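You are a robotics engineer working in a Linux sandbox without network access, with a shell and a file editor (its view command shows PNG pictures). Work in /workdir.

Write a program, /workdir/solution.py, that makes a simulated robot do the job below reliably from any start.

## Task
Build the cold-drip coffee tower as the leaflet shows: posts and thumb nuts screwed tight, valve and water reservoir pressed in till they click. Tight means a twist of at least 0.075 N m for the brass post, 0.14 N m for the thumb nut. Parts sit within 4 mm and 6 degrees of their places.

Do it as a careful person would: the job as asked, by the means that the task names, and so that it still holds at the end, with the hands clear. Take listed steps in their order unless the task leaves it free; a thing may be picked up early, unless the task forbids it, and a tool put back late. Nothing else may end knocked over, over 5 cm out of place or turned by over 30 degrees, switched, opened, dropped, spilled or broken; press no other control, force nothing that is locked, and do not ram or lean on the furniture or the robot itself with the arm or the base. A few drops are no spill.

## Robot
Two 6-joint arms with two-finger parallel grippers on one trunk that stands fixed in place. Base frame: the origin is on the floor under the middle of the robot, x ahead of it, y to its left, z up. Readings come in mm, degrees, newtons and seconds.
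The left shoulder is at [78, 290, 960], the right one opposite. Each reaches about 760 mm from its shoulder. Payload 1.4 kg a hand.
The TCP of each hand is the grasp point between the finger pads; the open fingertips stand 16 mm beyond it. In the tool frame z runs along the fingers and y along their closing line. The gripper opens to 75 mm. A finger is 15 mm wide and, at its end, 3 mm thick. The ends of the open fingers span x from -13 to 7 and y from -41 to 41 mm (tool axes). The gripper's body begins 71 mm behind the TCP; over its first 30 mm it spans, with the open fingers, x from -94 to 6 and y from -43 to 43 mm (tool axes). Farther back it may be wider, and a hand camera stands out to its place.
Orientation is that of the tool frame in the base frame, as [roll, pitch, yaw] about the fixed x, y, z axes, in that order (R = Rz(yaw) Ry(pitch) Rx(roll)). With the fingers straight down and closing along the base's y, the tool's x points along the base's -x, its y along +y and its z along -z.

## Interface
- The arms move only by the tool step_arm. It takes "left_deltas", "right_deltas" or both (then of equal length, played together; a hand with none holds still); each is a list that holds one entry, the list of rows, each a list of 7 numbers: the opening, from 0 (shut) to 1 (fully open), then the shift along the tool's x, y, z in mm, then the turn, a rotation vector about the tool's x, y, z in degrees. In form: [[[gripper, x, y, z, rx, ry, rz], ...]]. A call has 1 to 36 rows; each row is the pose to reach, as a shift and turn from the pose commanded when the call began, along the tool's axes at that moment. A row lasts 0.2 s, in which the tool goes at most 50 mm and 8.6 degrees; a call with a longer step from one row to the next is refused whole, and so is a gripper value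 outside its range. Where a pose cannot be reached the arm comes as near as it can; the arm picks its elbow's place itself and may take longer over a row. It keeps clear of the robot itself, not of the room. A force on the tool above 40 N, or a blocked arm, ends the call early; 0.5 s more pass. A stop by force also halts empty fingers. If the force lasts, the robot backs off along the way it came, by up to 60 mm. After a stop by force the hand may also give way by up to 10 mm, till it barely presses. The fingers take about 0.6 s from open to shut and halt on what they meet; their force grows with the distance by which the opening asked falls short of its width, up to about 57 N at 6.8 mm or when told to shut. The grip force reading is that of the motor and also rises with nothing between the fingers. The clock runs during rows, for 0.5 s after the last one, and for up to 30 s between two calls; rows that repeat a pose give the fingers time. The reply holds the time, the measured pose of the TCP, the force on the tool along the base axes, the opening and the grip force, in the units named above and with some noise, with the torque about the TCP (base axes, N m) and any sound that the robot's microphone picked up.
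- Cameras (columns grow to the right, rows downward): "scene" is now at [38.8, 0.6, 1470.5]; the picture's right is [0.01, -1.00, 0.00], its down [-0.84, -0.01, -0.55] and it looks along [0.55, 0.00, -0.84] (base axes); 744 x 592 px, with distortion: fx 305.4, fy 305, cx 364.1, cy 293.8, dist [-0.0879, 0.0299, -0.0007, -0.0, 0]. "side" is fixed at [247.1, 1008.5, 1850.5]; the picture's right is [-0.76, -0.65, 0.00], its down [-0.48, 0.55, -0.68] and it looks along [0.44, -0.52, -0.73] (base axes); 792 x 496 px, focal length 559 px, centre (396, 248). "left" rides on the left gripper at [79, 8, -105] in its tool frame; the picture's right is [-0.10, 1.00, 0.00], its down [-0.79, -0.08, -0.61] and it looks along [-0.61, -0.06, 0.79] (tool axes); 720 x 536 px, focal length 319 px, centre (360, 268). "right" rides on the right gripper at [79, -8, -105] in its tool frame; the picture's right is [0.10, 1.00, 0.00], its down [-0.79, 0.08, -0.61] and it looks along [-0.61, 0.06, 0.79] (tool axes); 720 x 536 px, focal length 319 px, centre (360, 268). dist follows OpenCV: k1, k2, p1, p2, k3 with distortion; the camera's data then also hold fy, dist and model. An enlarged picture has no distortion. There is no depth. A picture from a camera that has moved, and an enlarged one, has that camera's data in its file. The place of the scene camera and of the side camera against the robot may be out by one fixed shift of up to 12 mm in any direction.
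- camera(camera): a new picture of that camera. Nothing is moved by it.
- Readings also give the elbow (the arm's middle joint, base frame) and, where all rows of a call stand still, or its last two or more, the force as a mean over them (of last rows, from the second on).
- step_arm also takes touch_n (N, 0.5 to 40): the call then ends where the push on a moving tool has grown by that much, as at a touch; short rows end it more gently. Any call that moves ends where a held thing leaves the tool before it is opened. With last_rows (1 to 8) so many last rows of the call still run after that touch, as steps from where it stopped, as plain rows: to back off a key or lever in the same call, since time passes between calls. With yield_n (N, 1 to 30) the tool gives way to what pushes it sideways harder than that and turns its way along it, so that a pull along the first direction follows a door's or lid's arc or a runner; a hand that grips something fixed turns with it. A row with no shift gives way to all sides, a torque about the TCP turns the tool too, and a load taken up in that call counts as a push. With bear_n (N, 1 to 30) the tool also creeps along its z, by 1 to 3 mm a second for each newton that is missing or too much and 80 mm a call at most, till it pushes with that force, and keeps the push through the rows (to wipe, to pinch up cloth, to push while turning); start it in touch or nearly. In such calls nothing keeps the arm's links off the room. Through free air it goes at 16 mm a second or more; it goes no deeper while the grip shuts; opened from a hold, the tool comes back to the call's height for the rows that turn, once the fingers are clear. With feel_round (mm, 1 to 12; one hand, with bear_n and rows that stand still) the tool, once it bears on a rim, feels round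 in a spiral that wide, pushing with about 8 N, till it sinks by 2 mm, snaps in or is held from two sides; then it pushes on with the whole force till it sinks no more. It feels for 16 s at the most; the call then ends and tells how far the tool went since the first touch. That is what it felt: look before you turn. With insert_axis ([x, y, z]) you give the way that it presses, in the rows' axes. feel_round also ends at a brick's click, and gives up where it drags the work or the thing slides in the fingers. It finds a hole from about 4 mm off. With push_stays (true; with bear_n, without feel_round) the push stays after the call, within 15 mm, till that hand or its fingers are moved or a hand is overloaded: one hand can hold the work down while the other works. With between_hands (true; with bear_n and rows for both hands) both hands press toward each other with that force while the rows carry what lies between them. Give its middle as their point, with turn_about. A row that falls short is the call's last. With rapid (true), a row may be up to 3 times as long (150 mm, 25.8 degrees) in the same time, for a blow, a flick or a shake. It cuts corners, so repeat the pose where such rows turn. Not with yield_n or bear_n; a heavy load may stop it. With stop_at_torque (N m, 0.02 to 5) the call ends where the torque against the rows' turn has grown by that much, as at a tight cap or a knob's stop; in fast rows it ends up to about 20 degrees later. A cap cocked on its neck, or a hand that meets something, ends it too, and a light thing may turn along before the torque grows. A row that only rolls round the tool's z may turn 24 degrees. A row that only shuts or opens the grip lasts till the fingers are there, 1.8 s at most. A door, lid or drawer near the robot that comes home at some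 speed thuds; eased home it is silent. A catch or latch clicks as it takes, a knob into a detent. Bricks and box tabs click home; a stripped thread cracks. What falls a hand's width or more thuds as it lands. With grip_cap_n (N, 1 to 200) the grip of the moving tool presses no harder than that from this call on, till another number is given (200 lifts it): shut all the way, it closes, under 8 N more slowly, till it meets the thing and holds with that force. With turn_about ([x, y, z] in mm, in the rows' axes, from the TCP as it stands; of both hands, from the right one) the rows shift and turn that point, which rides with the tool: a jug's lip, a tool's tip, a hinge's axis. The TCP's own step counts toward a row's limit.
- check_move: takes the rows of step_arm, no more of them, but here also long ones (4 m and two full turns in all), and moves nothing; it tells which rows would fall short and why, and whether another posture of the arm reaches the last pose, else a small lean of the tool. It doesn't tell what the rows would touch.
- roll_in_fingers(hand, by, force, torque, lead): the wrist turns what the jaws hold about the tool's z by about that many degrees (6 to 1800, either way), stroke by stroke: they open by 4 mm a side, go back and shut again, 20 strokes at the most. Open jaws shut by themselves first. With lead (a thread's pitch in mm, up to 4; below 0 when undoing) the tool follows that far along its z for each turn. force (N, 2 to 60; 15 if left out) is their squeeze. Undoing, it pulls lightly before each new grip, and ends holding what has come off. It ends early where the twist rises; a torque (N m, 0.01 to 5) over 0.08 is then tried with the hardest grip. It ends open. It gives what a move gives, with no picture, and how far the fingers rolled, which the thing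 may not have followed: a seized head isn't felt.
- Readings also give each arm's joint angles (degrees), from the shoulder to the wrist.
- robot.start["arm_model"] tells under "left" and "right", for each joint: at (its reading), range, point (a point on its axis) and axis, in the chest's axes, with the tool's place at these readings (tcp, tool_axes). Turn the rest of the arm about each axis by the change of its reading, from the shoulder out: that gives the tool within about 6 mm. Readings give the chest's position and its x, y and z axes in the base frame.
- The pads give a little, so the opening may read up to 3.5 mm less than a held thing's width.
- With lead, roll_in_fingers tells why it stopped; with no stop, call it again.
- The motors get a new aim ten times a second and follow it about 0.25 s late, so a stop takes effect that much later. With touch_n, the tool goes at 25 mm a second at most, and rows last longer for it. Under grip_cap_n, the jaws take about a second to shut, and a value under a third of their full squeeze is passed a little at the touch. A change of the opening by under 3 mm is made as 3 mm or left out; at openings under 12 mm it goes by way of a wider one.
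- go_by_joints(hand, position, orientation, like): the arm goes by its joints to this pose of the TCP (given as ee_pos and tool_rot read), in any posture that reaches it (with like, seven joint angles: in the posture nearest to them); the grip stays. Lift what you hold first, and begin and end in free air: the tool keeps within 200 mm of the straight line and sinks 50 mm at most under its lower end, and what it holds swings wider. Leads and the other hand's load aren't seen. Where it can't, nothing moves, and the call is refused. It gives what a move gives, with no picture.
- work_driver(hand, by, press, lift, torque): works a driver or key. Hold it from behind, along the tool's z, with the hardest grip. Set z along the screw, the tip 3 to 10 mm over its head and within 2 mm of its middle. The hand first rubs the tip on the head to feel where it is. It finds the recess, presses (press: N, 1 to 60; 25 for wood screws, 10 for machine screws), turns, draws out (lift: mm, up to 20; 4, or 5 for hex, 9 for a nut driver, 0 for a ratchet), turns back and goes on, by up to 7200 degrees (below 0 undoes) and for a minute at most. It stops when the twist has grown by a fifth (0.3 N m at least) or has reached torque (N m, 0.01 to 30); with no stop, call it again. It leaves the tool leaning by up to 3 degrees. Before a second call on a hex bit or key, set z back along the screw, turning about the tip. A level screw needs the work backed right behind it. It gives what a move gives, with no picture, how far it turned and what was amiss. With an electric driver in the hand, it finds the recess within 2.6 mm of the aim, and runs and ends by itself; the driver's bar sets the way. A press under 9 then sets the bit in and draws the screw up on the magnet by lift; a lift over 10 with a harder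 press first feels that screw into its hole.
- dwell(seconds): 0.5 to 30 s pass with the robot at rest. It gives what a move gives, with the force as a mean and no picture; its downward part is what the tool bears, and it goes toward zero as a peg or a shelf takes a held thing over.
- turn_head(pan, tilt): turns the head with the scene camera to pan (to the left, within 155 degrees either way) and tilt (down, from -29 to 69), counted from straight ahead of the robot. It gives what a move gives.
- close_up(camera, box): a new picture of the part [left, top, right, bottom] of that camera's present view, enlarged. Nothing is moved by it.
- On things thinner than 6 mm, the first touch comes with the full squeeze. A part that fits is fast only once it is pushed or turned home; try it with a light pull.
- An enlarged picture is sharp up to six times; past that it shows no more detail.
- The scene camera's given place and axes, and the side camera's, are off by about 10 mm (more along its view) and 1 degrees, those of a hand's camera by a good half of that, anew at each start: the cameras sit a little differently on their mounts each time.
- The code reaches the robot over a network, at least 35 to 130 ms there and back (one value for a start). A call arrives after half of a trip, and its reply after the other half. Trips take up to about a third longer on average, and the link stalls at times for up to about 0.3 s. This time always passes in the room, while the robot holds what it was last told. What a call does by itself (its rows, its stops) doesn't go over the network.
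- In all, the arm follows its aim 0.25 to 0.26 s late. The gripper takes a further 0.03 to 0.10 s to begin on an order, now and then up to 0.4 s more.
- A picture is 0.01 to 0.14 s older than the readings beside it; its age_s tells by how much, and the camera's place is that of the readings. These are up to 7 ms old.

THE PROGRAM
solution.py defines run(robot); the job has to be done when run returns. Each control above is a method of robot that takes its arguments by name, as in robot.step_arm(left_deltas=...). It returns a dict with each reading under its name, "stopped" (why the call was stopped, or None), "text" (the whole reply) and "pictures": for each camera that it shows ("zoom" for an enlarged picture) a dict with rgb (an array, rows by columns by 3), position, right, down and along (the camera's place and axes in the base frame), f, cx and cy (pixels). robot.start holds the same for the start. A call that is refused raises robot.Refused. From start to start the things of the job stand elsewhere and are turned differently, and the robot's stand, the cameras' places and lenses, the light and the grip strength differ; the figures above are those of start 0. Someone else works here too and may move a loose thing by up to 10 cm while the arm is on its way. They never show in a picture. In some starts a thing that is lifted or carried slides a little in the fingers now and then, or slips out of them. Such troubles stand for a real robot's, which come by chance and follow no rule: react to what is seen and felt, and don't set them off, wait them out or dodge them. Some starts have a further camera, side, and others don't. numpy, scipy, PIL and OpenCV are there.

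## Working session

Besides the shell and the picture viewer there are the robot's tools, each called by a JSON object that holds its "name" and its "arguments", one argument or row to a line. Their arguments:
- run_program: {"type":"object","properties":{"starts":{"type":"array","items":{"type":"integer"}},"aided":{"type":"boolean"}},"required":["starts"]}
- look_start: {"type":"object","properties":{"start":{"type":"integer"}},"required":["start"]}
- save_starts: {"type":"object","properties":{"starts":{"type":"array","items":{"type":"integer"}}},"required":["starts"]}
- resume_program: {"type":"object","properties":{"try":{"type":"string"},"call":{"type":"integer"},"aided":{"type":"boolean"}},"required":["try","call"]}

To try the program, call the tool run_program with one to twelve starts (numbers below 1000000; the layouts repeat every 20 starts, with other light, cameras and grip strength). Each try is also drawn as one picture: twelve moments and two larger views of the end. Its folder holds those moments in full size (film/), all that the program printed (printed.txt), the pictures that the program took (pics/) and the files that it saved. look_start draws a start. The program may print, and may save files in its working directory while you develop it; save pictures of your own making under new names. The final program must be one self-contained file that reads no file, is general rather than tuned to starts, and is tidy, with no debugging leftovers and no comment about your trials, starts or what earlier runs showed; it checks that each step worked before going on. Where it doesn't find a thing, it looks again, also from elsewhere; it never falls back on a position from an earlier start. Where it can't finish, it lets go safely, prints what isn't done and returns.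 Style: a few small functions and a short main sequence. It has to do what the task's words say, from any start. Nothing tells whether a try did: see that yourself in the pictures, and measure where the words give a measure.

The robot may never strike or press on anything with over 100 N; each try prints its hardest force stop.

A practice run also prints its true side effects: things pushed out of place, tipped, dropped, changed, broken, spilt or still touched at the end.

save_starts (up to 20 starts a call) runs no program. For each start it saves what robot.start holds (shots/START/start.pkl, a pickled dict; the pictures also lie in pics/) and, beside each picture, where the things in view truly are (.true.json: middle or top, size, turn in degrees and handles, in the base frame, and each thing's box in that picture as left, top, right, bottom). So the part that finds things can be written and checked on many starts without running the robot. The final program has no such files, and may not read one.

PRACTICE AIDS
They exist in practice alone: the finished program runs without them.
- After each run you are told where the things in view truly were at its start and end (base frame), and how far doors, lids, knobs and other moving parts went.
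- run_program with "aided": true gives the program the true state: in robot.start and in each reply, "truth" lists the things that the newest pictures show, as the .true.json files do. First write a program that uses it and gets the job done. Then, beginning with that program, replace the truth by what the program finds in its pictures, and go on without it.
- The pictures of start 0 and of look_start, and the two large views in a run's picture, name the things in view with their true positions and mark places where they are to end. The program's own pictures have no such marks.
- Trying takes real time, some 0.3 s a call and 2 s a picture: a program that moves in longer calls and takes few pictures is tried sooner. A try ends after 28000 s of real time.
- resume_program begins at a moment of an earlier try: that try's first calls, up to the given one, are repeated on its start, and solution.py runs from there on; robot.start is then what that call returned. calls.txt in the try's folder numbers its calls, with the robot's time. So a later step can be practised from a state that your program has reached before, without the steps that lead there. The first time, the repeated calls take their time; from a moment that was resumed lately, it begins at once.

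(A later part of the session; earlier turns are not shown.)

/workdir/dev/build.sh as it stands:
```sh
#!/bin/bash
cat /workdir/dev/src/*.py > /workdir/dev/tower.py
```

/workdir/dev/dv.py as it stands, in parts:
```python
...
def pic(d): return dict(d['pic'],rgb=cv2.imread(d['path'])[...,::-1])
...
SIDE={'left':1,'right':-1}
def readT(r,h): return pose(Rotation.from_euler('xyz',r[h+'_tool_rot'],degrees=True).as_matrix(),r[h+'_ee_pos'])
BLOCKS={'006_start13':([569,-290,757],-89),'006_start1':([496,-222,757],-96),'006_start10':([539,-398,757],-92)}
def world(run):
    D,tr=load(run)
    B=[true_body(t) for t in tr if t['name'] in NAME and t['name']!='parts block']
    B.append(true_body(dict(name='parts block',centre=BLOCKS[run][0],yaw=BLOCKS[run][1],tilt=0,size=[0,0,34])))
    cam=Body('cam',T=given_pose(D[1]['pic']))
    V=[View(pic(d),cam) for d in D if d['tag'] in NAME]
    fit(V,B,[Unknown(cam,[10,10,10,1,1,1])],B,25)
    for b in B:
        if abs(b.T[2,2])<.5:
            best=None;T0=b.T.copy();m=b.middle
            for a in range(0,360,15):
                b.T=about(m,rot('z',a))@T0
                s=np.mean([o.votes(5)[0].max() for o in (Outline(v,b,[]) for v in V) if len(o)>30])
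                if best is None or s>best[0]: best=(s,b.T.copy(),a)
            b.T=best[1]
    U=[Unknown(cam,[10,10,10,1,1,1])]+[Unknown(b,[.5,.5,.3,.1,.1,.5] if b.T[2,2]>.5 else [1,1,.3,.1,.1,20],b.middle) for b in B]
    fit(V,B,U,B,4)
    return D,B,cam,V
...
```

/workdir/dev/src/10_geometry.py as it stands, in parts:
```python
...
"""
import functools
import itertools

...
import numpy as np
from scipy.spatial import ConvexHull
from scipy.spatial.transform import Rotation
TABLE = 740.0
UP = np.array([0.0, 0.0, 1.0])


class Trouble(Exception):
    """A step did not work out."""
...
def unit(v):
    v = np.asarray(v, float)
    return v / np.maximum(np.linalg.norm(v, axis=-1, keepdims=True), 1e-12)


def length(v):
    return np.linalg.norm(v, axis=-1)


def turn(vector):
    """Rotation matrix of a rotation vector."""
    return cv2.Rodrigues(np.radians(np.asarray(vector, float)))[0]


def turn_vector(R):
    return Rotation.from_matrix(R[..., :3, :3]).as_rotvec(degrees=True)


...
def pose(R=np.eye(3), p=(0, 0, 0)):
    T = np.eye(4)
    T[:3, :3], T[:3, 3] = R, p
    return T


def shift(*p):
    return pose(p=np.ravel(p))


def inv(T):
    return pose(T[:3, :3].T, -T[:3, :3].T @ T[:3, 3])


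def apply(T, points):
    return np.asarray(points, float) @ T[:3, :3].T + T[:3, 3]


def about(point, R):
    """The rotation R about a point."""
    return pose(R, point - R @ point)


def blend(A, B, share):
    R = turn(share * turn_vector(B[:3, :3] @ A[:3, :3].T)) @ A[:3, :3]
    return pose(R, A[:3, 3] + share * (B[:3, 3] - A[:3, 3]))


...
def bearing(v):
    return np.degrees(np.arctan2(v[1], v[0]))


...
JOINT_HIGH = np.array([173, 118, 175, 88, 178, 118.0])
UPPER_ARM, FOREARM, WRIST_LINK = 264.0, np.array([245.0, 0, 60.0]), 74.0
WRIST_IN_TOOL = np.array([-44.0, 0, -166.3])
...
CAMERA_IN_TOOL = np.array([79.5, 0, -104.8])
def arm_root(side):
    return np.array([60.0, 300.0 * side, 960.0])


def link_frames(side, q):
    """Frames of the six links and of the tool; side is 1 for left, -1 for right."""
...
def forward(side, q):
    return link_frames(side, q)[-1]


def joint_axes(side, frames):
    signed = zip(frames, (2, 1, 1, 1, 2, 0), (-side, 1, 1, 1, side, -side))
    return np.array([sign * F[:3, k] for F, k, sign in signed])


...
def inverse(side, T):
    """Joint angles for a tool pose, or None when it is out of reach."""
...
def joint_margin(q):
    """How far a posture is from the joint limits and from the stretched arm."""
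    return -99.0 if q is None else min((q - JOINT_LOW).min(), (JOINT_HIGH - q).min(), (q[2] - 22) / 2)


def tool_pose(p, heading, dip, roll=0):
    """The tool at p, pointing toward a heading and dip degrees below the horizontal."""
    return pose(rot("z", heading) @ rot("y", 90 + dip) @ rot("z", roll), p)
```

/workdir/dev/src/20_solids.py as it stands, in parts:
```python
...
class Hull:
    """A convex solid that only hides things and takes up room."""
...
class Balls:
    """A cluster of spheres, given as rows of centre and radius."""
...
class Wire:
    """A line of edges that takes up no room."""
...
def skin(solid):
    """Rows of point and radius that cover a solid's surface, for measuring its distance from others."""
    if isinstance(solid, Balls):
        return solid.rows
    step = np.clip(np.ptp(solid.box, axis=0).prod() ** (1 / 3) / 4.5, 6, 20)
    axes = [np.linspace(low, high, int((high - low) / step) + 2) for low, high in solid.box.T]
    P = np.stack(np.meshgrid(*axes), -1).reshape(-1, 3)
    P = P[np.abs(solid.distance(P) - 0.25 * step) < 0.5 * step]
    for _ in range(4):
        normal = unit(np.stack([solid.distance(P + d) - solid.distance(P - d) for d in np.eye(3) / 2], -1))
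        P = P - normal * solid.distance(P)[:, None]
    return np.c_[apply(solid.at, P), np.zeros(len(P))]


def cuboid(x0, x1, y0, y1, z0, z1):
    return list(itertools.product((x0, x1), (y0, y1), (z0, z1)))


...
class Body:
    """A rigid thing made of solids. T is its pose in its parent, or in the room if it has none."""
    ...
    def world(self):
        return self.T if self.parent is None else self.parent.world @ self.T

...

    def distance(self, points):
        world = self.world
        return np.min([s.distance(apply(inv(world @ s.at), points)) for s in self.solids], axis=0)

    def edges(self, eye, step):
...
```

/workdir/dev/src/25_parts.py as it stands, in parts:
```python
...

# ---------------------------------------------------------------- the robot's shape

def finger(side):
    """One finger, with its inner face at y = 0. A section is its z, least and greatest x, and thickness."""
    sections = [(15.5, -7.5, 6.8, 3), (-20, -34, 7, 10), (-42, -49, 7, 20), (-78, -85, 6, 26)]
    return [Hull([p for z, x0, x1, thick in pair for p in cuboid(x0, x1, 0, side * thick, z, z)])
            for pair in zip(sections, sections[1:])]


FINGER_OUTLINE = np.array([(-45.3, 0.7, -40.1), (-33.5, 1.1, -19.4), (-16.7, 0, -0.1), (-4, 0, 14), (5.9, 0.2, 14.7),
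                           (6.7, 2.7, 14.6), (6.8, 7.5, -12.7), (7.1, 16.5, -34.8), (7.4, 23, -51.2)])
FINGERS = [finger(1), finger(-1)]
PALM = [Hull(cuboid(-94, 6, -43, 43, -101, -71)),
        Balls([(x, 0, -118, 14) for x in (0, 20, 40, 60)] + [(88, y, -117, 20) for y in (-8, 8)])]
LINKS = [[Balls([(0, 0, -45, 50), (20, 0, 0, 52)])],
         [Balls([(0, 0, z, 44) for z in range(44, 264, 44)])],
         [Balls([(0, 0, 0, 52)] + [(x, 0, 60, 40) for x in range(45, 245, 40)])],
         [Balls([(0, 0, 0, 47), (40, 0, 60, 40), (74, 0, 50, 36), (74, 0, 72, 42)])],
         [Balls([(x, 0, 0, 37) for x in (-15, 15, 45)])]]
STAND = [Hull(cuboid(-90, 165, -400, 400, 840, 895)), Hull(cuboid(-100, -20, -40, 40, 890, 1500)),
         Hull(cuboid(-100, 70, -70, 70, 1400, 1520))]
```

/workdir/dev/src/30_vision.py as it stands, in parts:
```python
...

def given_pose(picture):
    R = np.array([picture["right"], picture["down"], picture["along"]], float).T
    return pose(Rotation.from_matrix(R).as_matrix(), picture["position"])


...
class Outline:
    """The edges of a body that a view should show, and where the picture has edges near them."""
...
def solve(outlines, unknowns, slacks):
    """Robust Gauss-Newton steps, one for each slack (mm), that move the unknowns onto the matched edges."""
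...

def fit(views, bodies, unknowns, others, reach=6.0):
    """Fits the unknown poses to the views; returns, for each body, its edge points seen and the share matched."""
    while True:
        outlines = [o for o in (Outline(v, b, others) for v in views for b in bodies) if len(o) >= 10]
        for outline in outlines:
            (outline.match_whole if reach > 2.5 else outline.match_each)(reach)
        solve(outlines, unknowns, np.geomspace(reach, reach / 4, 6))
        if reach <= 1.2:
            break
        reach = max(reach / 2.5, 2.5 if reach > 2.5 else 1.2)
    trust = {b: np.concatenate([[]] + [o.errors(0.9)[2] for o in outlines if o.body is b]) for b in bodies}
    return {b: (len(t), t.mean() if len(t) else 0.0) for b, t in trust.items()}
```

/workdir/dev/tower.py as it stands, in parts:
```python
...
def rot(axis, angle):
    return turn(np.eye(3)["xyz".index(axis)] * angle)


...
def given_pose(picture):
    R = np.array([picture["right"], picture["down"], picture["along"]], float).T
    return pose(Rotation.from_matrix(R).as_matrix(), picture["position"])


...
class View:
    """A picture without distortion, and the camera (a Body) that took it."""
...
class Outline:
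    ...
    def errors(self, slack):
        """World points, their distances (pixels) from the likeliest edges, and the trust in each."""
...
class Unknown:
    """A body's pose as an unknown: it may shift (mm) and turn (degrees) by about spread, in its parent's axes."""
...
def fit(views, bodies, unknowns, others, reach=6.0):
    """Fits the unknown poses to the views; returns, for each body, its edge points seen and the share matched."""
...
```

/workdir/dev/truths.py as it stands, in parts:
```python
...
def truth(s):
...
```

View /workdir/pics/a.png

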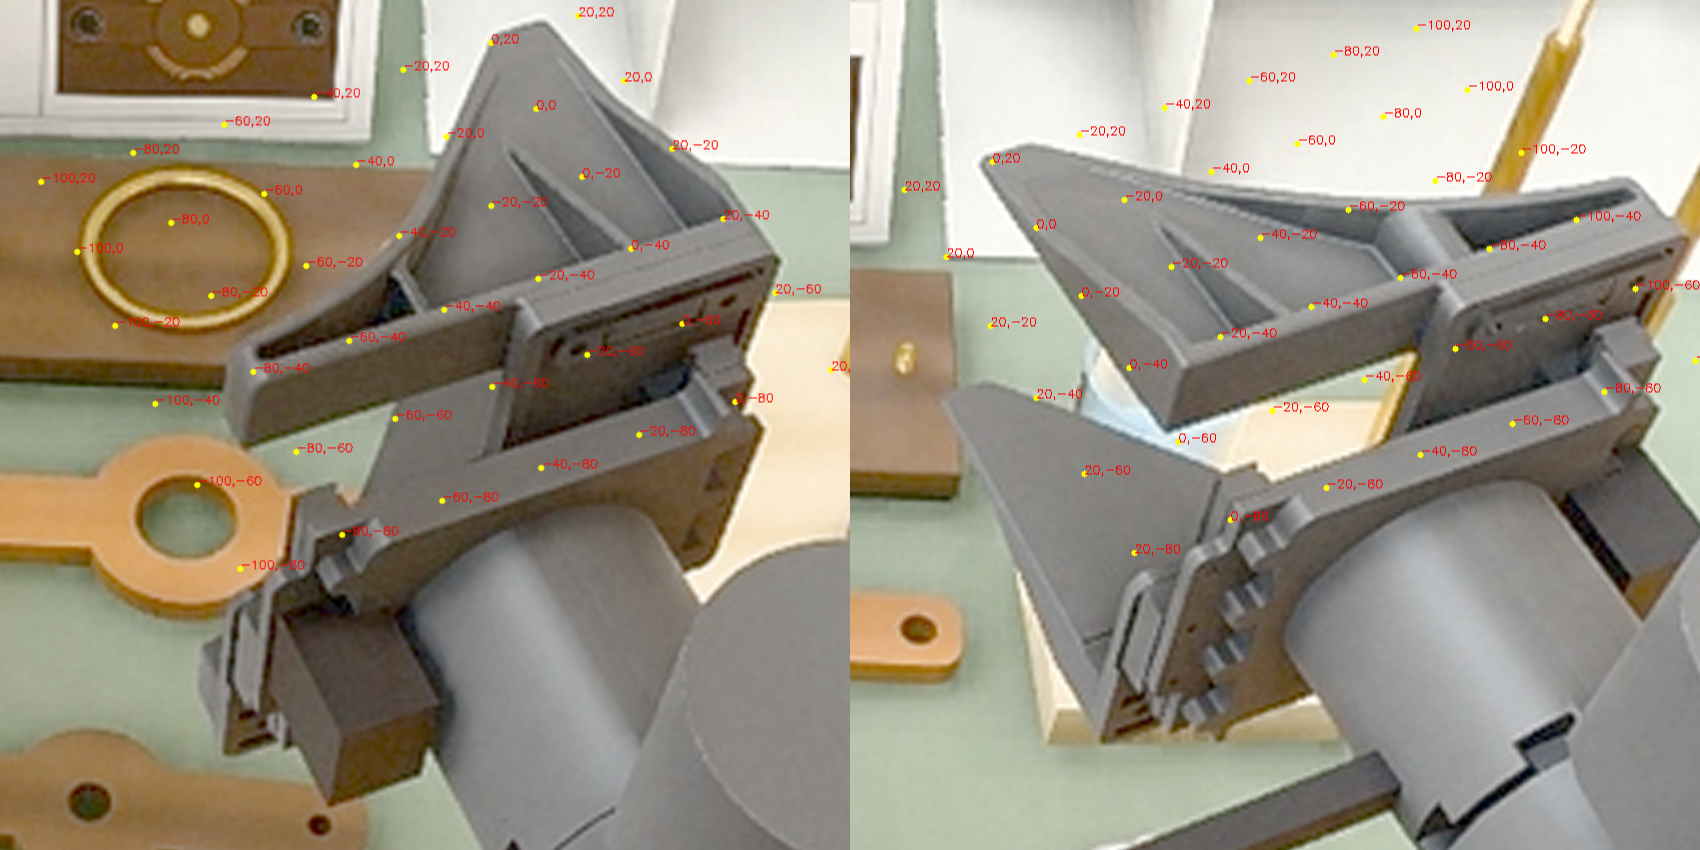

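```bash
cd /workdir/dev && export OMP_NUM_THREADS=1 OPENBLAS_NUM_THREADS=1 && python - <<'EOF'
s=open('src/25_parts.py').read()
s=s.replace("sections = [(15.5, -7.5, 6.8, 3), (-20, -34, 7, 10), (-42, -49, 7, 20), (-78, -85, 6, 26)]",
"sections = [(15.5, -7.5, 6.8, 3), (-15, -30, 7, 8), (-37, -47, 7, 18), (-50, -93, 7, 24), (-78, -93, 7, 26)]")
s=s.replace("Balls([(x, 0, -118, 14) for x in (0, 20, 40, 60)] + [(88, y, -117, 20) for y in (-8, 8)])]",
"Balls([(x, 0, -118, 13) for x in (0, 20, 40, 60)] + [(87, y, -116, 19) for y in (-7, 7)] + [(-92, 0, -96, 22)])]")
s=s.replace('''
# ---------------------------------------------------------------- the robot's shape
''','''# The furniture, measured from the front left corner of the table top: x into the table, y to the left.
TABLE_TOP = [(0, 0), (0, -546), (594, -1145), (1100, -640), (1100, 0)]
FURNITURE = {
    "table": [Hull([(x, y, z) for x, y in TABLE_TOP for z in (0, -25)])],
    "counter": [Hull(cuboid(27, 1200, -3, 600, -300, 180)), Hull(cuboid(400, 900, 55, 550, 180, 420)),
                Hull(cuboid(55, 115, 150, 285, 180, 355))],
    "leaflet": [Hull([(x + dx, y, z) for x, y in ((386, -7), (401, -430)) for dx, z in ((0, 0), (139, 265), (200, 0))])],
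    "stand": [Hull([(x + dx, y, z) for x, y in ((392, -459), (398, -880)) for dx, z in ((0, 0), (50, 265), (190, 0))])],
}


# ---------------------------------------------------------------- the robot's shape
''')
s=s.replace("STAND = [Hull(cuboid(-90","TRUNK = [Hull(cuboid(-90")
open('src/25_parts.py','w').write(s)
s=open('src/20_solids.py').read()
s=s.replace("** (1 / 3) / 4.5, 6, 20)","** (1 / 3) / 3, 7, 20)")
open('src/20_solids.py','w').write(s)
EOF
cat > src/40_arm.py <<'EOF'
# ---------------------------------------------------------------- an arm

LINK_WEIGHTS = np.array([0, 12.8, 8.8, 4.4, 3.9, 6.9])
LINK_CENTRES = [(0, 0, 0), (0, 0, 132), (122, 0, 30), (74, 0, 0), (35, 0, 0), (90, 0, -5)]
STIFFNESS = np.array([1.4, 1.4, 1.4, 0.17, 0.17, 0.17])  # N m for each degree that a motor trails its command
FLEX = np.array([0.05, 0.05, 0.03, 0.22, 0.42, 0.22])  # degrees that a link bends beyond its motor, per N m
PLAY = np.array([0.14, 0.04, 0, 0, 0.05, 0.05])
FRICTION, LOAD_FRICTION = np.array([0.25, 0.3, 0.3, 0.35, 0.38, 0.38]), np.array([0, 0.05, 0.05, 0.25, 0.3, 0])
ERROR_SPREAD = np.array([[12, 6, 4, 0.4, 0.6, 0.4], [0.1, 0.6, 0.5, 4, 3, 3], [0, 0.02, 0.01, 0.08, 0.15, 0]])


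def moments(side, q, points, forces):
    """Torque (N m) of each force, at its point, about each joint."""
    frames = link_frames(side, q)
    levers = np.asarray(points)[:, None] - np.array(frames)[:6, :3, 3]
    return (np.cross(levers, np.asarray(forces)[:, None]) * joint_axes(side, frames)).sum(2) / 1000


def own_weight(side, q):
    centres = [apply(F, centre) for F, centre in zip(link_frames(side, q), LINK_CENTRES)]
    return np.tril(moments(side, q, centres, np.outer(LINK_WEIGHTS, -UP))).sum(0)


def eased(path, steps):
    """Resamples a path, whose legs take these many rows at full speed, with a soft start and stop."""
    run = np.r_[0, np.cumsum(steps + 1e-6)]
    count = int(run[-1]) + 3
    speed = np.minimum(1, (np.minimum(np.arange(count), np.arange(count)[::-1]) + 0.5) / 2)
    return np.array([np.interp(np.cumsum(speed) / speed.sum() * run[-1], run, joint) for joint in np.transpose(path)]).T


class Arm:
    """An arm's shape, its true posture, and commands that make up for its soft and sticky joints."""

    def __init__(self, robot, name, side):
        self.robot, self.name, self.side = robot, name, side
        self.frame = Body("frame", T=np.eye(4))
        self.links = [Body("link", solids, parent=self.frame) for solids in LINKS]
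        self.hand = Body("hand", PALM, parent=self.frame)
        self.fingers = [Body("finger", solids, parent=self.hand) for solids in FINGERS]
        self.errors, self.samples = np.zeros((3, 6)), []
        self.way, self.bias = np.zeros(6), np.zeros(6)
        self.opening, self.held, self.load = 75.0, None, np.zeros(3)
        self.command = self.read_pose(robot.start)
        self.camera = Body("camera", T=inv(self.command) @ given_pose(robot.start["pictures"][name]), parent=self.hand)
        self.absorb(robot.start)

    @property
    def bodies(self):
        return self.links + [self.hand] + self.fingers

    @property
    def root(self):
        return shift(self.errors[0, :3]) @ about(arm_root(self.side), turn(self.errors[0, 3:]))

    def read_pose(self, reply):
        return pose(Rotation.from_euler("xyz", reply[self.name + "_tool_rot"], degrees=True).as_matrix(),
                    reply[self.name + "_ee_pos"])

    def load_torques(self, q):
        """The load is the force on the held part: its weight, and what it is pressed with."""
        point = (0, 0, 0) if self.held is None else apply(inv(self.hand.world), self.held.middle)
        return moments(self.side, q, [apply(forward(self.side, q), point)], [self.load])[0]

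    def deflection(self, torques, way):
        """How far the links lie beyond the motors' readings."""
        return self.errors[1] + (FLEX + self.errors[2]) * torques - PLAY * way

    def absorb(self, reply):
        self.reading, self.gap = inverse(self.side, self.read_pose(reply)), reply[self.name + "_finger_gap"]
        q = self.reading + self.errors[1]
        self.posture = self.reading + self.deflection(own_weight(self.side, q) + self.load_torques(q), self.way)
        self.show(self.posture, self.gap)

    def show(self, q, gap):
        """Puts the arm's bodies into a posture."""
        frames = link_frames(self.side, q)
        for body, T in zip(self.bodies, frames[:5] + [frames[6], shift(0, gap / 2, 0), shift(0, -gap / 2, 0)]):
            body.T = T

    def posture_for(self, T, margin=1.0):
        q = inverse(self.side, inv(self.frame.T) @ T)
        return q if q is not None and joint_margin(q - self.errors[1]) >= margin else None

    def learn(self):
        """Refits the arm's errors to all poses in which the hand was seen, the present one included."""
        def misfit(scaled):
            self.errors = scaled.reshape(3, 6) * ERROR_SPREAD
            root = self.root
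            E = np.array([inv(seen) @ root @ forward(self.side, q + self.deflection(torques, way))
                          for q, torques, way, seen in self.samples])
            return np.r_[E[:, :3, 3].ravel() / 0.7, turn_vector(E).ravel() / 0.15, scaled]

        torques = own_weight(self.side, self.posture)
        self.samples.append((self.reading, torques, self.way.copy(), self.hand.world))
        start = (self.errors / np.maximum(ERROR_SPREAD, 1e-9)).ravel()
        misfit(least_squares(misfit, start, loss="soft_l1", f_scale=1.5, xtol=1e-3, ftol=1e-3).x)
        self.frame.T, self.posture = self.root, self.reading + self.deflection(torques, self.way)
        self.show(self.posture, self.gap)

    def send(self, postures, **options):
        """One row for each posture. A joint's command leads by its friction, in the way it moves."""
        rows, origin, turning_point = [], inv(self.command), self.posture
        for q in postures:
            self.way = np.where(np.abs(q - turning_point) > 0.03, np.sign(q - turning_point), self.way)
            turning_point = np.where((q - turning_point) * self.way > 0, q, turning_point)
            load = self.load_torques(q)
            torques = own_weight(self.side, q) + load
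            lead = self.way * (FRICTION + LOAD_FRICTION * np.abs(torques)) - load / STIFFNESS + self.bias
            self.command = forward(self.side, q - self.deflection(torques, self.way) + lead)
            step = origin @ self.command
            rows.append([*step[:3, 3], *turn_vector(step)])
        return self.step(rows, **options)

    def step(self, rows, **options):
        rows = [[float(x) for x in (self.opening / 75, *row)] for row in rows]
        reply = self.robot.step_arm(**{self.name + "_deltas": [rows]}, rapid=True, **options)
        self.absorb(reply)
        if reply["stopped"]:
            self.command, self.bias = self.read_pose(reply), np.zeros(6)
            raise Trouble(f"the {self.name} arm was stopped: {reply['stopped']}")
        return reply

    def follow(self, path, pace):
        """Moves through the postures at up to pace mm, and a fifth as many degrees, a row."""
        path = np.array([self.posture, *path])
        poses = np.array([forward(self.side, q) for q in path])
        turns = length(turn_vector(poses[:-1, :3, :3].transpose(0, 2, 1) @ poses[1:, :3, :3]))
        steps = np.max([length(np.diff(poses[:, :3, 3], axis=0)), 5 * turns, 5 * np.abs(np.diff(path, axis=0)).max(1)], 0) / pace
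        if len(path) > 2 and (steps.sum() > 32 or turns.sum() > 170):
            self.follow(path[1:len(path) // 2 + 1], pace)
            return self.follow(path[len(path) // 2 + 1:], pace)
        return self.send([*eased(path, steps), path[-1]])

    def settle(self, goal, tolerance):
        """Learns from what the last move missed, and comes to the goal again till it is near enough."""
        for _ in range(4):
            self.bias = np.clip(self.bias + goal - self.posture, -5, 5)
            miss = inv(self.hand.T) @ forward(self.side, goal)
            if max(length(miss[:3, 3]), length(turn_vector(miss))) < tolerance:
                return
            self.nudge(goal, self.way)

    def nudge(self, goal, way):
        """A small move in which each joint arrives in the given way, so that its friction and play repeat."""
        back = way * 0.15 * ((way != self.way) | ((goal - self.posture) * way < -0.02))
        self.send([goal - back] * 2 * back.any() + [goal - back / 3, goal, goal])

    def grip(self, force):
        self.opening = 0.0
        self.step([np.zeros(6)], grip_cap_n=force)

    def spread(self, opening):
        self.opening = min(opening, 75.0)
        self.step([np.zeros(6)])


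EOF
sed -i 's/^from scipy.spatial import ConvexHull/from scipy.optimize import least_squares\nfrom scipy.spatial import ConvexHull/' src/10_geometry.py
./build.sh
cat > t14.py <<'EOF'
from dv import *
import time
class Rb: pass
def finger_outline(arm): return Body('o',[Wire((FINGER_OUTLINE+[0,arm.gap/2,0])*[1,s,1]) for s in (1,-1)],np.eye(4),arm.hand)
for run in BLOCKS:
  D,B,cam,V=world(run)
  for h,s in SIDE.items():
    O=[d for d in D if d['cam']==h and d['tag']=='cal'];P=[d for d in D if d['cam']==h and d['tag']=='open']
    r=Rb();r.start=dict(O[0]['read'],pictures={h:O[0]['pic']});a=Arm(r,h,s)
    u=Unknown(a.camera,[8,5,10,.5,.5,.5])
    # mount
    for sel in ([6,7],[2,3]):
        a.absorb(P[sel[0]]['read']);o=finger_outline(a)
        print(fit([View(pic(P[i]),a.camera) for i in sel],[o],[u],[],12)[o],u.value*u.spread)
    E=[];t=time.time()
    for k,d in enumerate(O):
        a.way=np.sign(inverse(s,d['cmd'][h])-inverse(s,readT(d['read'],h)));a.absorb(d['read']);a.frame.T=a.root;T0=a.hand.world
        w=[15,4,2][min(k,2)]
        fit([View(pic(d),a.camera)],B,[Unknown(a.frame,[w]*3+[w/4]*3,T0[:3,3])],B+[a.hand]+a.fingers,w*3)
        e=inv(T0)@a.hand.world;E.append([length(e[:3,3]),length(turn_vector(e))])
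        if k<6: a.learn()
    E=np.array(E);print(run,h,E[:6,0],'rest',E[6:].mean(0),E[6:].max(0),time.time()-t)
EOF
python t14.py
```

```text
(573, np.float64(0.5565390329792331)) [ 1.41  1.07  3.    0.35  0.7  -0.45]
(661, np.float64(0.9247944301230411)) [ 12.73   8.29 -12.78   0.5    0.21  -0.17]
006_start13 left [14.39  1.16  4.69  1.72  0.4   0.61] rest [1.14 0.17] [3.66 0.43] 7.2486655712127686
(600, np.float64(0.8566855653368324)) [ 0.16 -7.26 -2.94 -0.26 -0.05 -0.1 ]
(659, np.float64(0.8905321901762903)) [ 0.42 -7.28 -3.78 -0.21  0.05 -0.09]
006_start13 right [4.83 1.55 1.09 0.36 0.81 0.76] rest [0.91 0.12] [1.51 0.43] 5.798654079437256
(593, np.float64(0.9573936722844373)) [-0.05  2.08 -1.19 -0.2   0.35  0.06]
(654, np.float64(0.877353500029477)) [-0.86  1.49 -0.52 -0.32  0.53 -0.1 ]
006_start1 left [5.44 1.91 1.9  0.48 0.91 0.59] rest [0.64 0.15] [1.76 0.35] 6.0395424365997314
(570, np.float64(0.8886399812618171)) [ 3.41  3.2   6.27 -0.12 -0.17 -0.06]
(634, np.float64(0.881028570760159)) [ 2.32  3.5   7.35 -0.02  0.03 -0.02]
006_start1 right [10.05  3.14  0.57  1.23  0.65  0.31] rest [0.65 0.15] [1.91 0.41] 5.625448226928711
(593, np.float64(0.7068006475174282)) [ 2.55 -7.47  1.1  -0.29 -0.7   0.24]
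(637, np.float64(0.9421675952675957)) [-3.56 -3.81  8.51  0.01 -0.03  0.6 ]
006_start10 left [14.08  0.65  5.61  0.43  0.59  0.47] rest [0.66 0.11] [1.54 0.28] 5.950959920883179
(587, np.float64(0.8792425993728059)) [ 1.97  1.78  0.87 -0.25 -0.02  0.3 ]
(649, np.float64(0.8934146547321773)) [ 1.57  1.77  1.46 -0.14  0.01  0.15]
006_start10 right [3.08 2.49 1.05 0.64 0.36 0.55] rest [0.76 0.13] [1.25 0.28] 5.5995776653289795
```

```bash
cd /workdir/dev && export OMP_NUM_THREADS=1 OPENBLAS_NUM_THREADS=1 && python - <<'EOF'
s=open('src/30_vision.py').read()
s=s[:s.index('def fit(')]+'''def fit(sightings, unknowns, others, reach):
    """Fits the unknown poses to pairs of view and body; tells how well each body's edges matched."""
    sightings = list(sightings)
    while True:
        outlines = [o for o in (Outline(view, body, others) for view, body in sightings) if len(o) >= 10]
        for outline in outlines:
            (outline.match_whole if reach > 2.5 else outline.match_each)(reach)
        solve(outlines, unknowns, np.geomspace(reach, reach / 4, 6))
        if reach <= 1.2:
            break
        reach = max(reach / 2.5, 2.5 if reach > 2.5 else 1.2)
    trust = {b: np.concatenate([[]] + [o.errors(0.9)[2] for o in outlines if o.body is b]) for _, b in sightings}
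    return {b: Match(len(t), t.sum() / max(len(t), 1)) for b, t in trust.items()}


'''
s=s.replace('''def given_pose(''','''Match = collections.namedtuple("Match", "points share")


def given_pose(''')
open('src/30_vision.py','w').write(s)
s=open('src/10_geometry.py').read()
s=s.replace('import functools\n','import collections\nimport functools\n')
s=s.replace('''UP = np.array([0.0, 0.0, 1.0])
''','''UP = np.array([0.0, 0.0, 1.0])
DICE = np.random.default_rng(0)
''')
open('src/10_geometry.py','w').write(s)
s=open('src/20_solids.py').read()
s=s.replace('''    def distance(self, points):
        world = self.world
        return np.min([s.distance(apply(inv(world @ s.at), points)) for s in self.solids], axis=0)
''','''    def skin(self, margin=0):
        rows = np.vstack([skin(solid) for solid in self.solids])
        return np.c_[apply(self.world, rows[:, :3]), rows[:, 3] + margin]

    def distance(self, points, limit=130):
        """Distance of each point from the body, as far as the limit."""
        found, world = np.full(len(points), float(limit)), self.world
        for solid in self.solids:
            P = apply(inv(world @ solid.at), points)
            near = ((P > solid.box[0] - limit) & (P < solid.box[1] + limit)).all(1)
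            if near.any():
                found[near] = np.minimum(found[near], solid.distance(P[near]))
        return found
''')
open('src/20_solids.py','w').write(s)
s=open('dv.py').read()
s=s.replace('fit(V,B,','fit(itertools.product(V,B),')
open('dv.py','w').write(s)
s=open('src/40_arm.py').read()
s=s.replace('self.camera = Body("camera", T=','self.camera = Body(name, T=')
open('src/40_arm.py','w').write(s)
EOF
cat > src/45_cell.py <<'EOF'
# ---------------------------------------------------------------- the work cell

PARKED = np.array([-60.0, -20, 70, 60, 90, 0])


class Cell:
    """The robot and all that is known to be round it."""

    def __init__(self, robot):
        self.robot = robot
        self.arms = [Arm(robot, "left", 1), Arm(robot, "right", -1)]
        self.head = Body("scene", T=given_pose(robot.start["pictures"]["scene"]))
        self.furniture, self.parts = [Body("trunk", TRUNK, np.eye(4))], []

    def other(self, arm):
        return self.arms[arm is self.arms[0]]

    @property
    def movables(self):
        return self.parts + self.arms[0].bodies + self.arms[1].bodies

    def view(self, camera, point=None, radius=0):
        """A new picture; if a point is given, an enlarged one of what lies within the radius of it."""
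        if point is None:
            return View(self.robot.camera(camera=camera.name)["pictures"][camera.name], camera)
        lens = self.robot.start["pictures"][camera.name]
        size, P = np.array(lens["rgb"].shape[1::-1]), apply(inv(camera.world), point)
        depth, (k1, k2) = max(P[2], 1), lens.get("dist", (0, 0))[:2]
        r2 = P[:2] @ P[:2] / depth ** 2
        half = size * np.clip(lens["f"] * radius * length(P) / depth ** 2 / size[1], 1 / 12, 1 / 2.2)
        centre = np.clip([lens["cx"], lens["cy"]] + lens["f"] * P[:2] / depth * (1 + k1 * r2 + k2 * r2 ** 2), half, size - half)
        box = [int(x) for x in np.r_[centre - half, centre + half]]
        return View(self.robot.close_up(camera=camera.name, box=box)["pictures"]["zoom"], camera)

    def refit(self, views, freedoms, doubt=1.5, reach=6.0):
        """Fits the cameras, which may be off by doubt mm, and the bodies that are given a freedom, to the views."""
        unknowns = [Unknown(body, spread, apply(body.T @ inv(body.world), body.middle)) for body, spread in freedoms.items()]
        cameras = [view.camera for view in views]
        for arm in self.arms:
            if arm.camera in cameras:
                arm.frame.T = arm.root
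                unknowns.append(Unknown(arm.frame, [doubt] * 3 + [doubt / 5] * 3, arm.hand.world[:3, 3]))
        if self.head in cameras:
            unknowns.append(Unknown(self.head, [0.1] * 3 + [0.02] * 3))
        return fit(itertools.product(views, self.parts), unknowns, self.movables, reach)

    def clearance(self, arm, postures, gap, ignore=()):
        """For each posture, the least distance of the arm and its load from anything else."""
        load = [arm.held] if arm.held and arm.held not in ignore else []
        probes, own = [], []
        for q in postures:
            arm.show(q, gap)
            tip = np.vstack([arm.hand.skin(3)] + [body.skin() for body in arm.fingers + load])
            own.append(min((link.distance(tip[::5, :3], 60) - tip[::5, 3]).min() for link in arm.links[:2]))
            probes.append(np.vstack([tip] + [link.skin(6) for link in arm.links[1:]]))
        arm.show(arm.posture, arm.gap)
        rows = np.vstack(probes)
        others = [b for b in self.furniture + self.movables if b not in arm.bodies + load and b not in ignore]
        distance = np.min([body.distance(rows[:, :3], 110) for body in others], 0) - rows[:, 3]
        return np.minimum(distance.reshape(len(probes), -1).min(1), own)

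    def is_free(self, arm, path, room):
        """Whether a path keeps room mm clear, or near its ends about as much as they have themselves."""
        clear = self.clearance(arm, path, max(arm.gap, arm.opening))
        run = np.r_[0, np.cumsum(np.abs(np.diff(path, axis=0)) @ JOINT_LEVERS)]
        wanted = np.minimum(clear[0] + 0.05 * run, clear[-1] + 0.05 * (run[-1] - run)) - 3
        return (clear >= np.minimum(wanted, room)).all()

    def route(self, arm, goal, room):
        """A free path of postures: the straight one, or else the shortest of some random detours."""
        drawn_back = np.r_[(arm.posture[0] + goal[0]) / 2, -5, 85, 40, 90, 0]
        detours = [[]]
        for count in [1] * 60 + [2] * 140:
            middles = [arm.posture + share * (goal - arm.posture) for share in np.sort(DICE.random(count))]
            detours.append([q + DICE.random() * (drawn_back - q) * [0, 1, 1, 1, 1, 1] + DICE.normal(0, 9 * count, 6) for q in middles])
        ways = [np.array([arm.posture, *vias, goal]) for vias in detours if all(joint_margin(q) > 7 for q in vias)]
        for way in sorted(ways, key=lambda way: length(np.diff(way, axis=0) * JOINT_LEVERS).sum()):
            if self.is_free(arm, densely(way, 120), room) and self.is_free(arm, densely(way, 20), room):
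                return densely(way, 40)[1:]
        raise Trouble(f"no free way for the {self.name} arm")

    def travel(self, arm, goal, room=20.0):
        arm.bias *= 0.5
        arm.follow(self.route(arm, goal, room), 45 if arm.held else 75)

    def calibrate(self, arm):
        """Learns the arm's errors from pictures of the parts, taken in several postures."""
        target, doubt = np.mean([part.middle for part in self.parts], 0), 15.0
        for heading, dip, roll in ((0, 55, 0), (-35, 45, 40), (-20, 75, -25), (35, 65, 20), (45, 35, -30), (0, 30, 0)):
            self.travel(arm, self.viewpoint(arm, target, heading, dip, roll, 25 + 2 * doubt), 20 + 2 * doubt)
            self.refit([self.view(arm.camera)], {}, doubt, 3 * doubt)
            arm.learn()
            doubt = max(doubt / 3, 2.5)

    def viewpoint(self, arm, target, heading, dip, roll, room):
        """The nearest free posture in which the hand, so turned, has the target in view."""
        T = tool_pose((0, 0, 0), bearing(target - arm_root(arm.side)) + heading * arm.side, dip, roll * arm.side)
        for distance, slant in itertools.product(range(200, 700, 25), (-0.3, -0.1, -0.55)):
            q = arm.posture_for(shift(target) @ T @ shift(-CAMERA_IN_TOOL - distance * unit([slant, 0, 1])), 8)
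            if q is not None and self.clearance(arm, [q], arm.gap)[0] > room:
                return q
        return arm.posture

    def fit_mount(self, arm):
        """Finds where the camera sits on its hand, from the outline of the fingers at two openings."""
        sightings = []
        for opening, radii in ((20, (110,)), (75, (110,))):
            arm.spread(opening)
            outlines = [Body("outline", [Wire(FINGER_OUTLINE * [1, side, 1])], shift(0, side * arm.gap / 2, 0), arm.hand) for side in (1, -1)]
            sightings += itertools.product([self.view(arm.camera)], outlines)
        fit(sightings, [Unknown(arm.camera, [8, 8, 8, 0.5, 0.5, 0.5])], [], 25)


EOF
python - <<'EOF'
s=open('src/10_geometry.py').read()
s=s.replace('''UPPER_ARM, FOREARM''','''JOINT_LEVERS = np.array([10, 10, 8, 5, 4, 2.5])  # about the most mm that the hand moves for a degree
UPPER_ARM, FOREARM''',1)
s=s.replace('''def tool_pose(''','''def densely(postures, step):
    """The postures, with more between them about every step mm."""
    legs = [np.linspace(a, b, int(length((b - a) * JOINT_LEVERS) / step) + 2)[1:] for a, b in zip(postures, postures[1:])]
    return np.vstack([postures[0]] + legs)


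def tool_pose(''')
open('src/10_geometry.py','w').write(s)
s=open('src/45_cell.py').read()
s=s.replace("for opening, radii in ((20, (110,)), (75, (110,))):","for opening in (20, 75):").replace("{self.name} arm","{arm.name} arm").replace("link.distance(tip[::5, :3], 60)","link.distance(tip[::5, :3], 90)")
open('src/45_cell.py','w').write(s)
EOF
./build.sh
cat > t14.py <<'EOF'
from dv import *
import time
class Rb: pass
for run in BLOCKS:
  D,B,cam,V=world(run)
  for h,s in SIDE.items():
    O=[d for d in D if d['cam']==h and d['tag']=='cal'];P=[d for d in D if d['cam']==h and d['tag']=='open']
    for sel in ([2,6],[3,7],[2,3,4,5,6,7]):
        r=Rb();r.start=dict(O[0]['read'],pictures={h:O[0]['pic']});a=Arm(r,h,s);S=[]
        u=Unknown(a.camera,[8,8,8,.5,.5,.5])
        for i in sel:
            a.absorb(P[i]['read']);S+=itertools.product([View(pic(P[i]),a.camera)],[Body("outline", [Wire(FINGER_OUTLINE * [1, side, 1])], shift(0, side * a.gap / 2, 0), a.hand) for side in (1, -1)])
        m=fit(S,[u],[],25)
        print(run,h,sel,round(np.mean([x.share for x in m.values()]),2),u.value*u.spread,[P[i]['read'][h+'_finger_gap'] for i in sel])
    print(np.std([d['read'][h+'_finger_gap'] for d in O]))
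EOF
python t14.py
```

```text
006_start13 left [2, 6] 0.93 [ 12.4    8.64 -12.18   0.57   0.19  -0.01] [25.2, 75.1]
006_start13 left [3, 7] 0.95 [ 12.58   8.55 -12.15   0.58   0.08  -0.05] [25.2, 75.1]
006_start13 left [2, 3, 4, 5, 6, 7] 0.93 [ 12.34   8.61 -12.13   0.6    0.18  -0.04] [25.2, 25.2, 50.0, 50.0, 75.1, 75.1]
0.0
006_start13 right [2, 6] 0.83 [ 0.02 -7.46 -2.93 -0.3   0.02 -0.17] [25.2, 75.1]
006_start13 right [3, 7] 0.92 [ 0.17 -7.37 -3.03 -0.25 -0.04 -0.16] [25.2, 75.1]
006_start13 right [2, 3, 4, 5, 6, 7] 0.86 [-0.11 -7.38 -2.81 -0.28  0.02 -0.15] [25.2, 25.2, 48.8, 48.8, 75.1, 75.1]
0.0
006_start1 left [2, 6] 0.88 [-0.31  1.61 -1.07 -0.31  0.49 -0.08] [24.9, 75.0]
006_start1 left [3, 7] 0.96 [-0.17  1.53 -1.63 -0.33  0.44 -0.11] [24.9, 75.0]
006_start1 left [2, 3, 4, 5, 6, 7] 0.92 [-0.34  1.54 -1.33 -0.31  0.51 -0.12] [24.9, 24.9, 48.9, 48.9, 75.0, 75.0]
0.0
006_start1 right [2, 6] 0.83 [ 3.17  3.46  6.39 -0.08 -0.05  0.03] [24.9, 75.0]
006_start1 right [3, 7] 0.94 [ 3.28  3.58  5.99 -0.   -0.1   0.04] [24.9, 75.0]
006_start1 right [2, 3, 4, 5, 6, 7] 0.88 [ 3.25  3.51  6.34 -0.05 -0.13  0.04] [24.9, 24.9, 48.9, 48.9, 75.0, 75.0]
0.0
006_start10 left [2, 6] 0.94 [-3.67 -3.71  8.83  0.01 -0.04  0.67] [25.1, 74.9]
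006_start10 left [3, 7] 0.98 [-3.47 -3.78  8.6   0.   -0.15  0.62] [25.1, 74.9]
006_start10 left [2, 3, 4, 5, 6, 7] 0.95 [-3.64 -3.64  8.8   0.03 -0.1   0.69] [25.1, 25.1, 48.8, 48.8, 74.9, 74.9]
0.0
006_start10 right [2, 6] 0.84 [ 1.81  2.04  1.13 -0.18  0.06  0.36] [25.1, 74.9]
006_start10 right [3, 7] 0.94 [ 2.02  2.23  0.62 -0.1  -0.01  0.39] [25.1, 74.9]
006_start10 right [2, 3, 4, 5, 6, 7] 0.88 [ 1.87  2.22  0.96 -0.15  0.02  0.43] [25.1, 25.1, 48.8, 48.8, 74.9, 74.9]
0.0
```

```bash
cd /workdir/dev && export OMP_NUM_THREADS=1 OPENBLAS_NUM_THREADS=1 && cat > src/50_grips.py <<'EOF'
# ---------------------------------------------------------------- choosing grips

Grip = collections.namedtuple("Grip", "tool width cost")  # the tool's pose in the part's frame
Reach = collections.namedtuple("Reach", "arm grip tool away")  # a grip put on a part; open fingers come from away

# Where a round part may be pinched: height, diameter, and how far from the TCP toward the fingertips.
PINCHES = {
    "post": [(70, 15.8, 2), (45, 15.8, 2), (125, 11, 2), (170, 11, 2)],
    "flask": [(26, 64, 2)],
    "chamber": [(45, 52, 2)],
    "filter": [(33, 11, 9), (2, 43, 6)],
    "spreader": [(14.5, 54, 8), (3.5, 42.6, 9)],
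    "nut": [(14.5, 21.8, 7)],
    "valve": [(38, 32, 6), (43, 32, 9), (27, 32, 9), (12, 13, 9)],
    "reservoir": [(55, 58, 2), (75, 58, 6), (41, 58, 6), (7, 15.4, 9)],
    "cover": [(25, 16, 9), (13, 60, 9), (8, 60, 8)],
}


def pinch(point, heading, dip, roll, depth):
    return tool_pose(point, heading, dip, roll) @ shift(0, 0, -depth)


@functools.cache
def grips(name):
    if name in PINCHES:
        return [Grip(pinch((0, 0, height), 0, dip, roll, depth), width, 6 * rank + abs(dip - 45) / 8 + roll / 60)
                for rank, (height, width, depth) in enumerate(PINCHES[name])
                for dip in (-90, -60, -45, -30, -15, 0, 10, 20, 30, 38, 45, 52, 60, 75, 90) for roll in (0, 180)]
    by_faces = [Grip(pinch((x, y, 6), heading, 0, roll, 0), 12, abs(heading - 90) / 15 + abs(x) / 6)
                for x, y in ((0, -32 if name == "wide shelf" else -23), (45, -10), (-45, -10))
                for heading in (50, 70, 90, 110, 130) for roll in (90, -90)]
    by_edges = [Grip(pinch((x, 0, 2.8 + 9.5 * np.cos(np.radians(dip - 45))), heading, dip, 0, 9), 30, x / 20 + abs(dip - 70) / 15)
                for x in (58, 74) for heading in (0, 180) for dip in (45, 60, 75, 90)]
    return by_faces + by_edges


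@functools.cache
def symmetries(name):
    return [pose(rot("z", angle)) for angle in range(0, 360, 10 if name in PINCHES else 180)]


def open_gap(grip):
    return min(grip.width + 14, 75)


@contextlib.contextmanager
def supposing(thing, **values):
    """Gives attributes other values for a while."""
    before = {key: getattr(thing, key) for key in values}
    vars(thing).update(values)
    try:
        yield
    finally:
        vars(thing).update(before)


def strain(arm, postures):
    """A cost that grows as postures near the joint limits or bend the wrist aside."""
    if any(q is None for q in postures):
        return np.inf
    margin = min(joint_margin(q - arm.errors[1]) for q in postures)
    return 30 / margin + abs(postures[0][4] - 90) / 20 + abs(postures[0][5]) / 60


def find_reach(cell, arm, part, place, grip, lift, caution):
    """The easiest free way to have this grip on the part at a place, and lift mm above it: its cost and the Reach."""
    tools = [place @ S @ grip.tool for S in symmetries(part.name)]
    postures = [[arm.posture_for(shift(0, 0, z) @ T, 2.5) for z in (0, lift)] for T in tools]
    costs = [strain(arm, pair) for pair in postures]
    with supposing(part, T=place, parent=None), supposing(arm, held=None):
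        for k in np.argsort(costs)[:np.isfinite(costs).sum()]:
            free = functools.partial(cell.clearance, arm, caution=caution, ignore=cell.other(arm).bodies)
            if free(postures[k][:1], open_gap(grip))[0] < 1.2:
                continue
            with supposing(part, T=shift(0, 0, lift) @ place):
                if free(postures[k][1:], grip.width + 3)[0] < 0.8:
                    continue
            for away in 50 * unit([UP - 2 * tools[k][:3, 2], -tools[k][:3, 2], UP]):
                way = [arm.posture_for(shift(away * share) @ tools[k], 2.5) for share in (0.15, 0.35, 0.65, 1)]
                if strain(arm, way) < np.inf and (free(way, open_gap(grip)) > [1.2, 1.2, 2, 4]).all():
                    return costs[k], Reach(arm, grip, tools[k], away)
    return np.inf, None


EOF
python - <<'EOF'
s=open('src/45_cell.py').read()
s=s.replace("def clearance(self, arm, postures, gap, ignore=()):","def clearance(self, arm, postures, gap, ignore=(), caution=3):")
s=s.replace("arm.hand.skin(3)","arm.hand.skin(caution)").replace("link.skin(6)","link.skin(caution + 3)")
open('src/45_cell.py','w').write(s)
s=open('src/40_arm.py').read()
s=s.replace('''    def settle(self''','''    def glide(self, T, pace, tolerance=None):
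        """Moves the tool straight to a pose."""
        start = self.hand.world
        count = int(max(length(T[:3, 3] - start[:3, 3]) / 8, length(turn_vector(inv(start) @ T)) / 4)) + 1
        path = [self.posture_for(blend(start, T, (k + 1) / count), -1) for k in range(count)]
        if any(q is None for q in path):
            raise Trouble(f"the {self.name} arm cannot reach that far")
        self.follow(path, pace)
        if tolerance:
            self.settle(path[-1], tolerance)

    def settle(self''')
open('src/40_arm.py','w').write(s)
EOF
./build.sh; cat truths.py; python - <<'EOF'
from dv import *
for s in (13,1,10,0):
    T=truth(s)
    for t in (T.values() if isinstance(T,dict) else T):
        if t['name'] in ('drip tower base','brass post','parts block','thumb nut') or 'menu' in t['name']: print(s,{k:v for k,v in t.items() if k in('name','centre','yaw')})
EOF
```

```text
import json,glob,pickle
def truth(s):
    out={}
    for f in sorted(glob.glob(f'/workdir/shots/{s}/pics/*.true.json')):
        cam=f.split('_')[-1].split('.')[0]
        for t in json.load(open(f))['things']:
            k=(t['name'],tuple(t['centre']))
            d=out.setdefault(k,dict(t,cams=[],boxes={}))
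            if 'box' in t: d['cams'].append(cam); d['boxes'][cam]=t['box']
    return list(out.values())
if __name__=='__main__':
    for s in range(20):
        st=pickle.load(open(f'/workdir/shots/{s}/start.pkl','rb'))
        print('==',s,list(st['pictures']),st['left_ee_pos'],st['right_ee_pos'],st['head pan, tilt'],st['chest position'])
        print('; '.join(f"{t['name'].split()[0][:6]+t['name'].split()[-1][:4]} {[int(c) for c in t['centre']]} y{int(t['yaw'])}{' TILT%d'%t['tilt'] if t['tilt'] else ''}{'' if 'scene' in t['cams'] else ' NS'}" for t in truth(s)))Traceback (most recent call last):
  File "<stdin>", line 1, in <module>
  File "/workdir/dev/dv.py", line 4, in <module>
    from tower import *
  File "/workdir/dev/tower.py", line 957, in <module>
    @contextlib.contextmanager
     ^^^^^^^^^^
NameError: name 'contextlib' is not defined. Did you forget to import 'contextlib'?
```

```bash
cd /workdir/dev && export OMP_NUM_THREADS=1 OPENBLAS_NUM_THREADS=1 && sed -i 's/^import functools/import contextlib\nimport functools/' src/10_geometry.py && ./build.sh && head -8 ../runs/006_start13/calls.txt | cut -c1-200; python - <<'EOF'
from dv import *
for s in (13,1,10,0):
    for t in truth(s):
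        if t['name'] in ('drip tower base','brass post','parts block') or 'menu' in t['name']: print(s,{k:v for k,v in t.items() if k in('name','centre','yaw')})
F=pose(rot('z',-2),(468,520,0))@shift(-150,-580,0);print(apply(F,(58,366,0)))
EOF
du -sh ../runs; df -h /workdir | tail -1
```

```text
1 3.4 s step_arm
2 4.2 s step_arm
3 7.7 s step_arm
4 8.5 s step_arm
5 8.6 s camera
6 8.7 s close_up
7 8.9 s close_up
8 9.0 s close_up
13 {'name': 'drip tower base', 'centre': [662.0, -70.0, 755.0], 'yaw': -94.0}
13 {'name': 'brass post', 'centre': [604.0, -310.0, 876.0], 'yaw': -89.0}
13 {'name': 'brass post', 'centre': [605.0, -375.0, 876.0], 'yaw': -89.0}
13 {'name': 'menu stand', 'centre': [468.0, 520.0, 1006.0], 'yaw': -102.0}
13 {'name': 'parts block', 'centre': [569.0, -290.0, 757.0], 'yaw': -89.0}
1 {'name': 'drip tower base', 'centre': [531.0, 13.0, 755.0], 'yaw': -94.0}
1 {'name': 'brass post', 'centre': [529.0, -246.0, 876.0], 'yaw': -96.0}
1 {'name': 'brass post', 'centre': [522.0, -310.0, 876.0], 'yaw': -96.0}
1 {'name': 'parts block', 'centre': [496.0, -222.0, 757.0], 'yaw': -96.0}
10 {'name': 'drip tower base', 'centre': [640.0, -126.0, 755.0], 'yaw': -103.0}
10 {'name': 'brass post', 'centre': [573.0, -420.0, 876.0], 'yaw': -92.0}
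10 {'name': 'brass post', 'centre': [571.0, -484.0, 876.0], 'yaw': -92.0}
10 {'name': 'menu stand', 'centre': [507.0, 449.0, 1006.0], 'yaw': -108.0}
10 {'name': 'parts block', 'centre': [539.0, -398.0, 757.0], 'yaw': -92.0}
0 {'name': 'drip tower base', 'centre': [637.0, 41.0, 755.0], 'yaw': -98.0}
0 {'name': 'brass post', 'centre': [564.0, -237.0, 876.0], 'yaw': -105.0}
0 {'name': 'brass post', 'centre': [548.0, -299.0, 876.0], 'yaw': -105.0}
0 {'name': 'parts block', 'centre': [536.0, -208.0, 757.0], 'yaw': -105.0}
[368.59 309.34   0.  ]
294M	../runs
/dev/vda        252G  1.8G   80G   3% /
```

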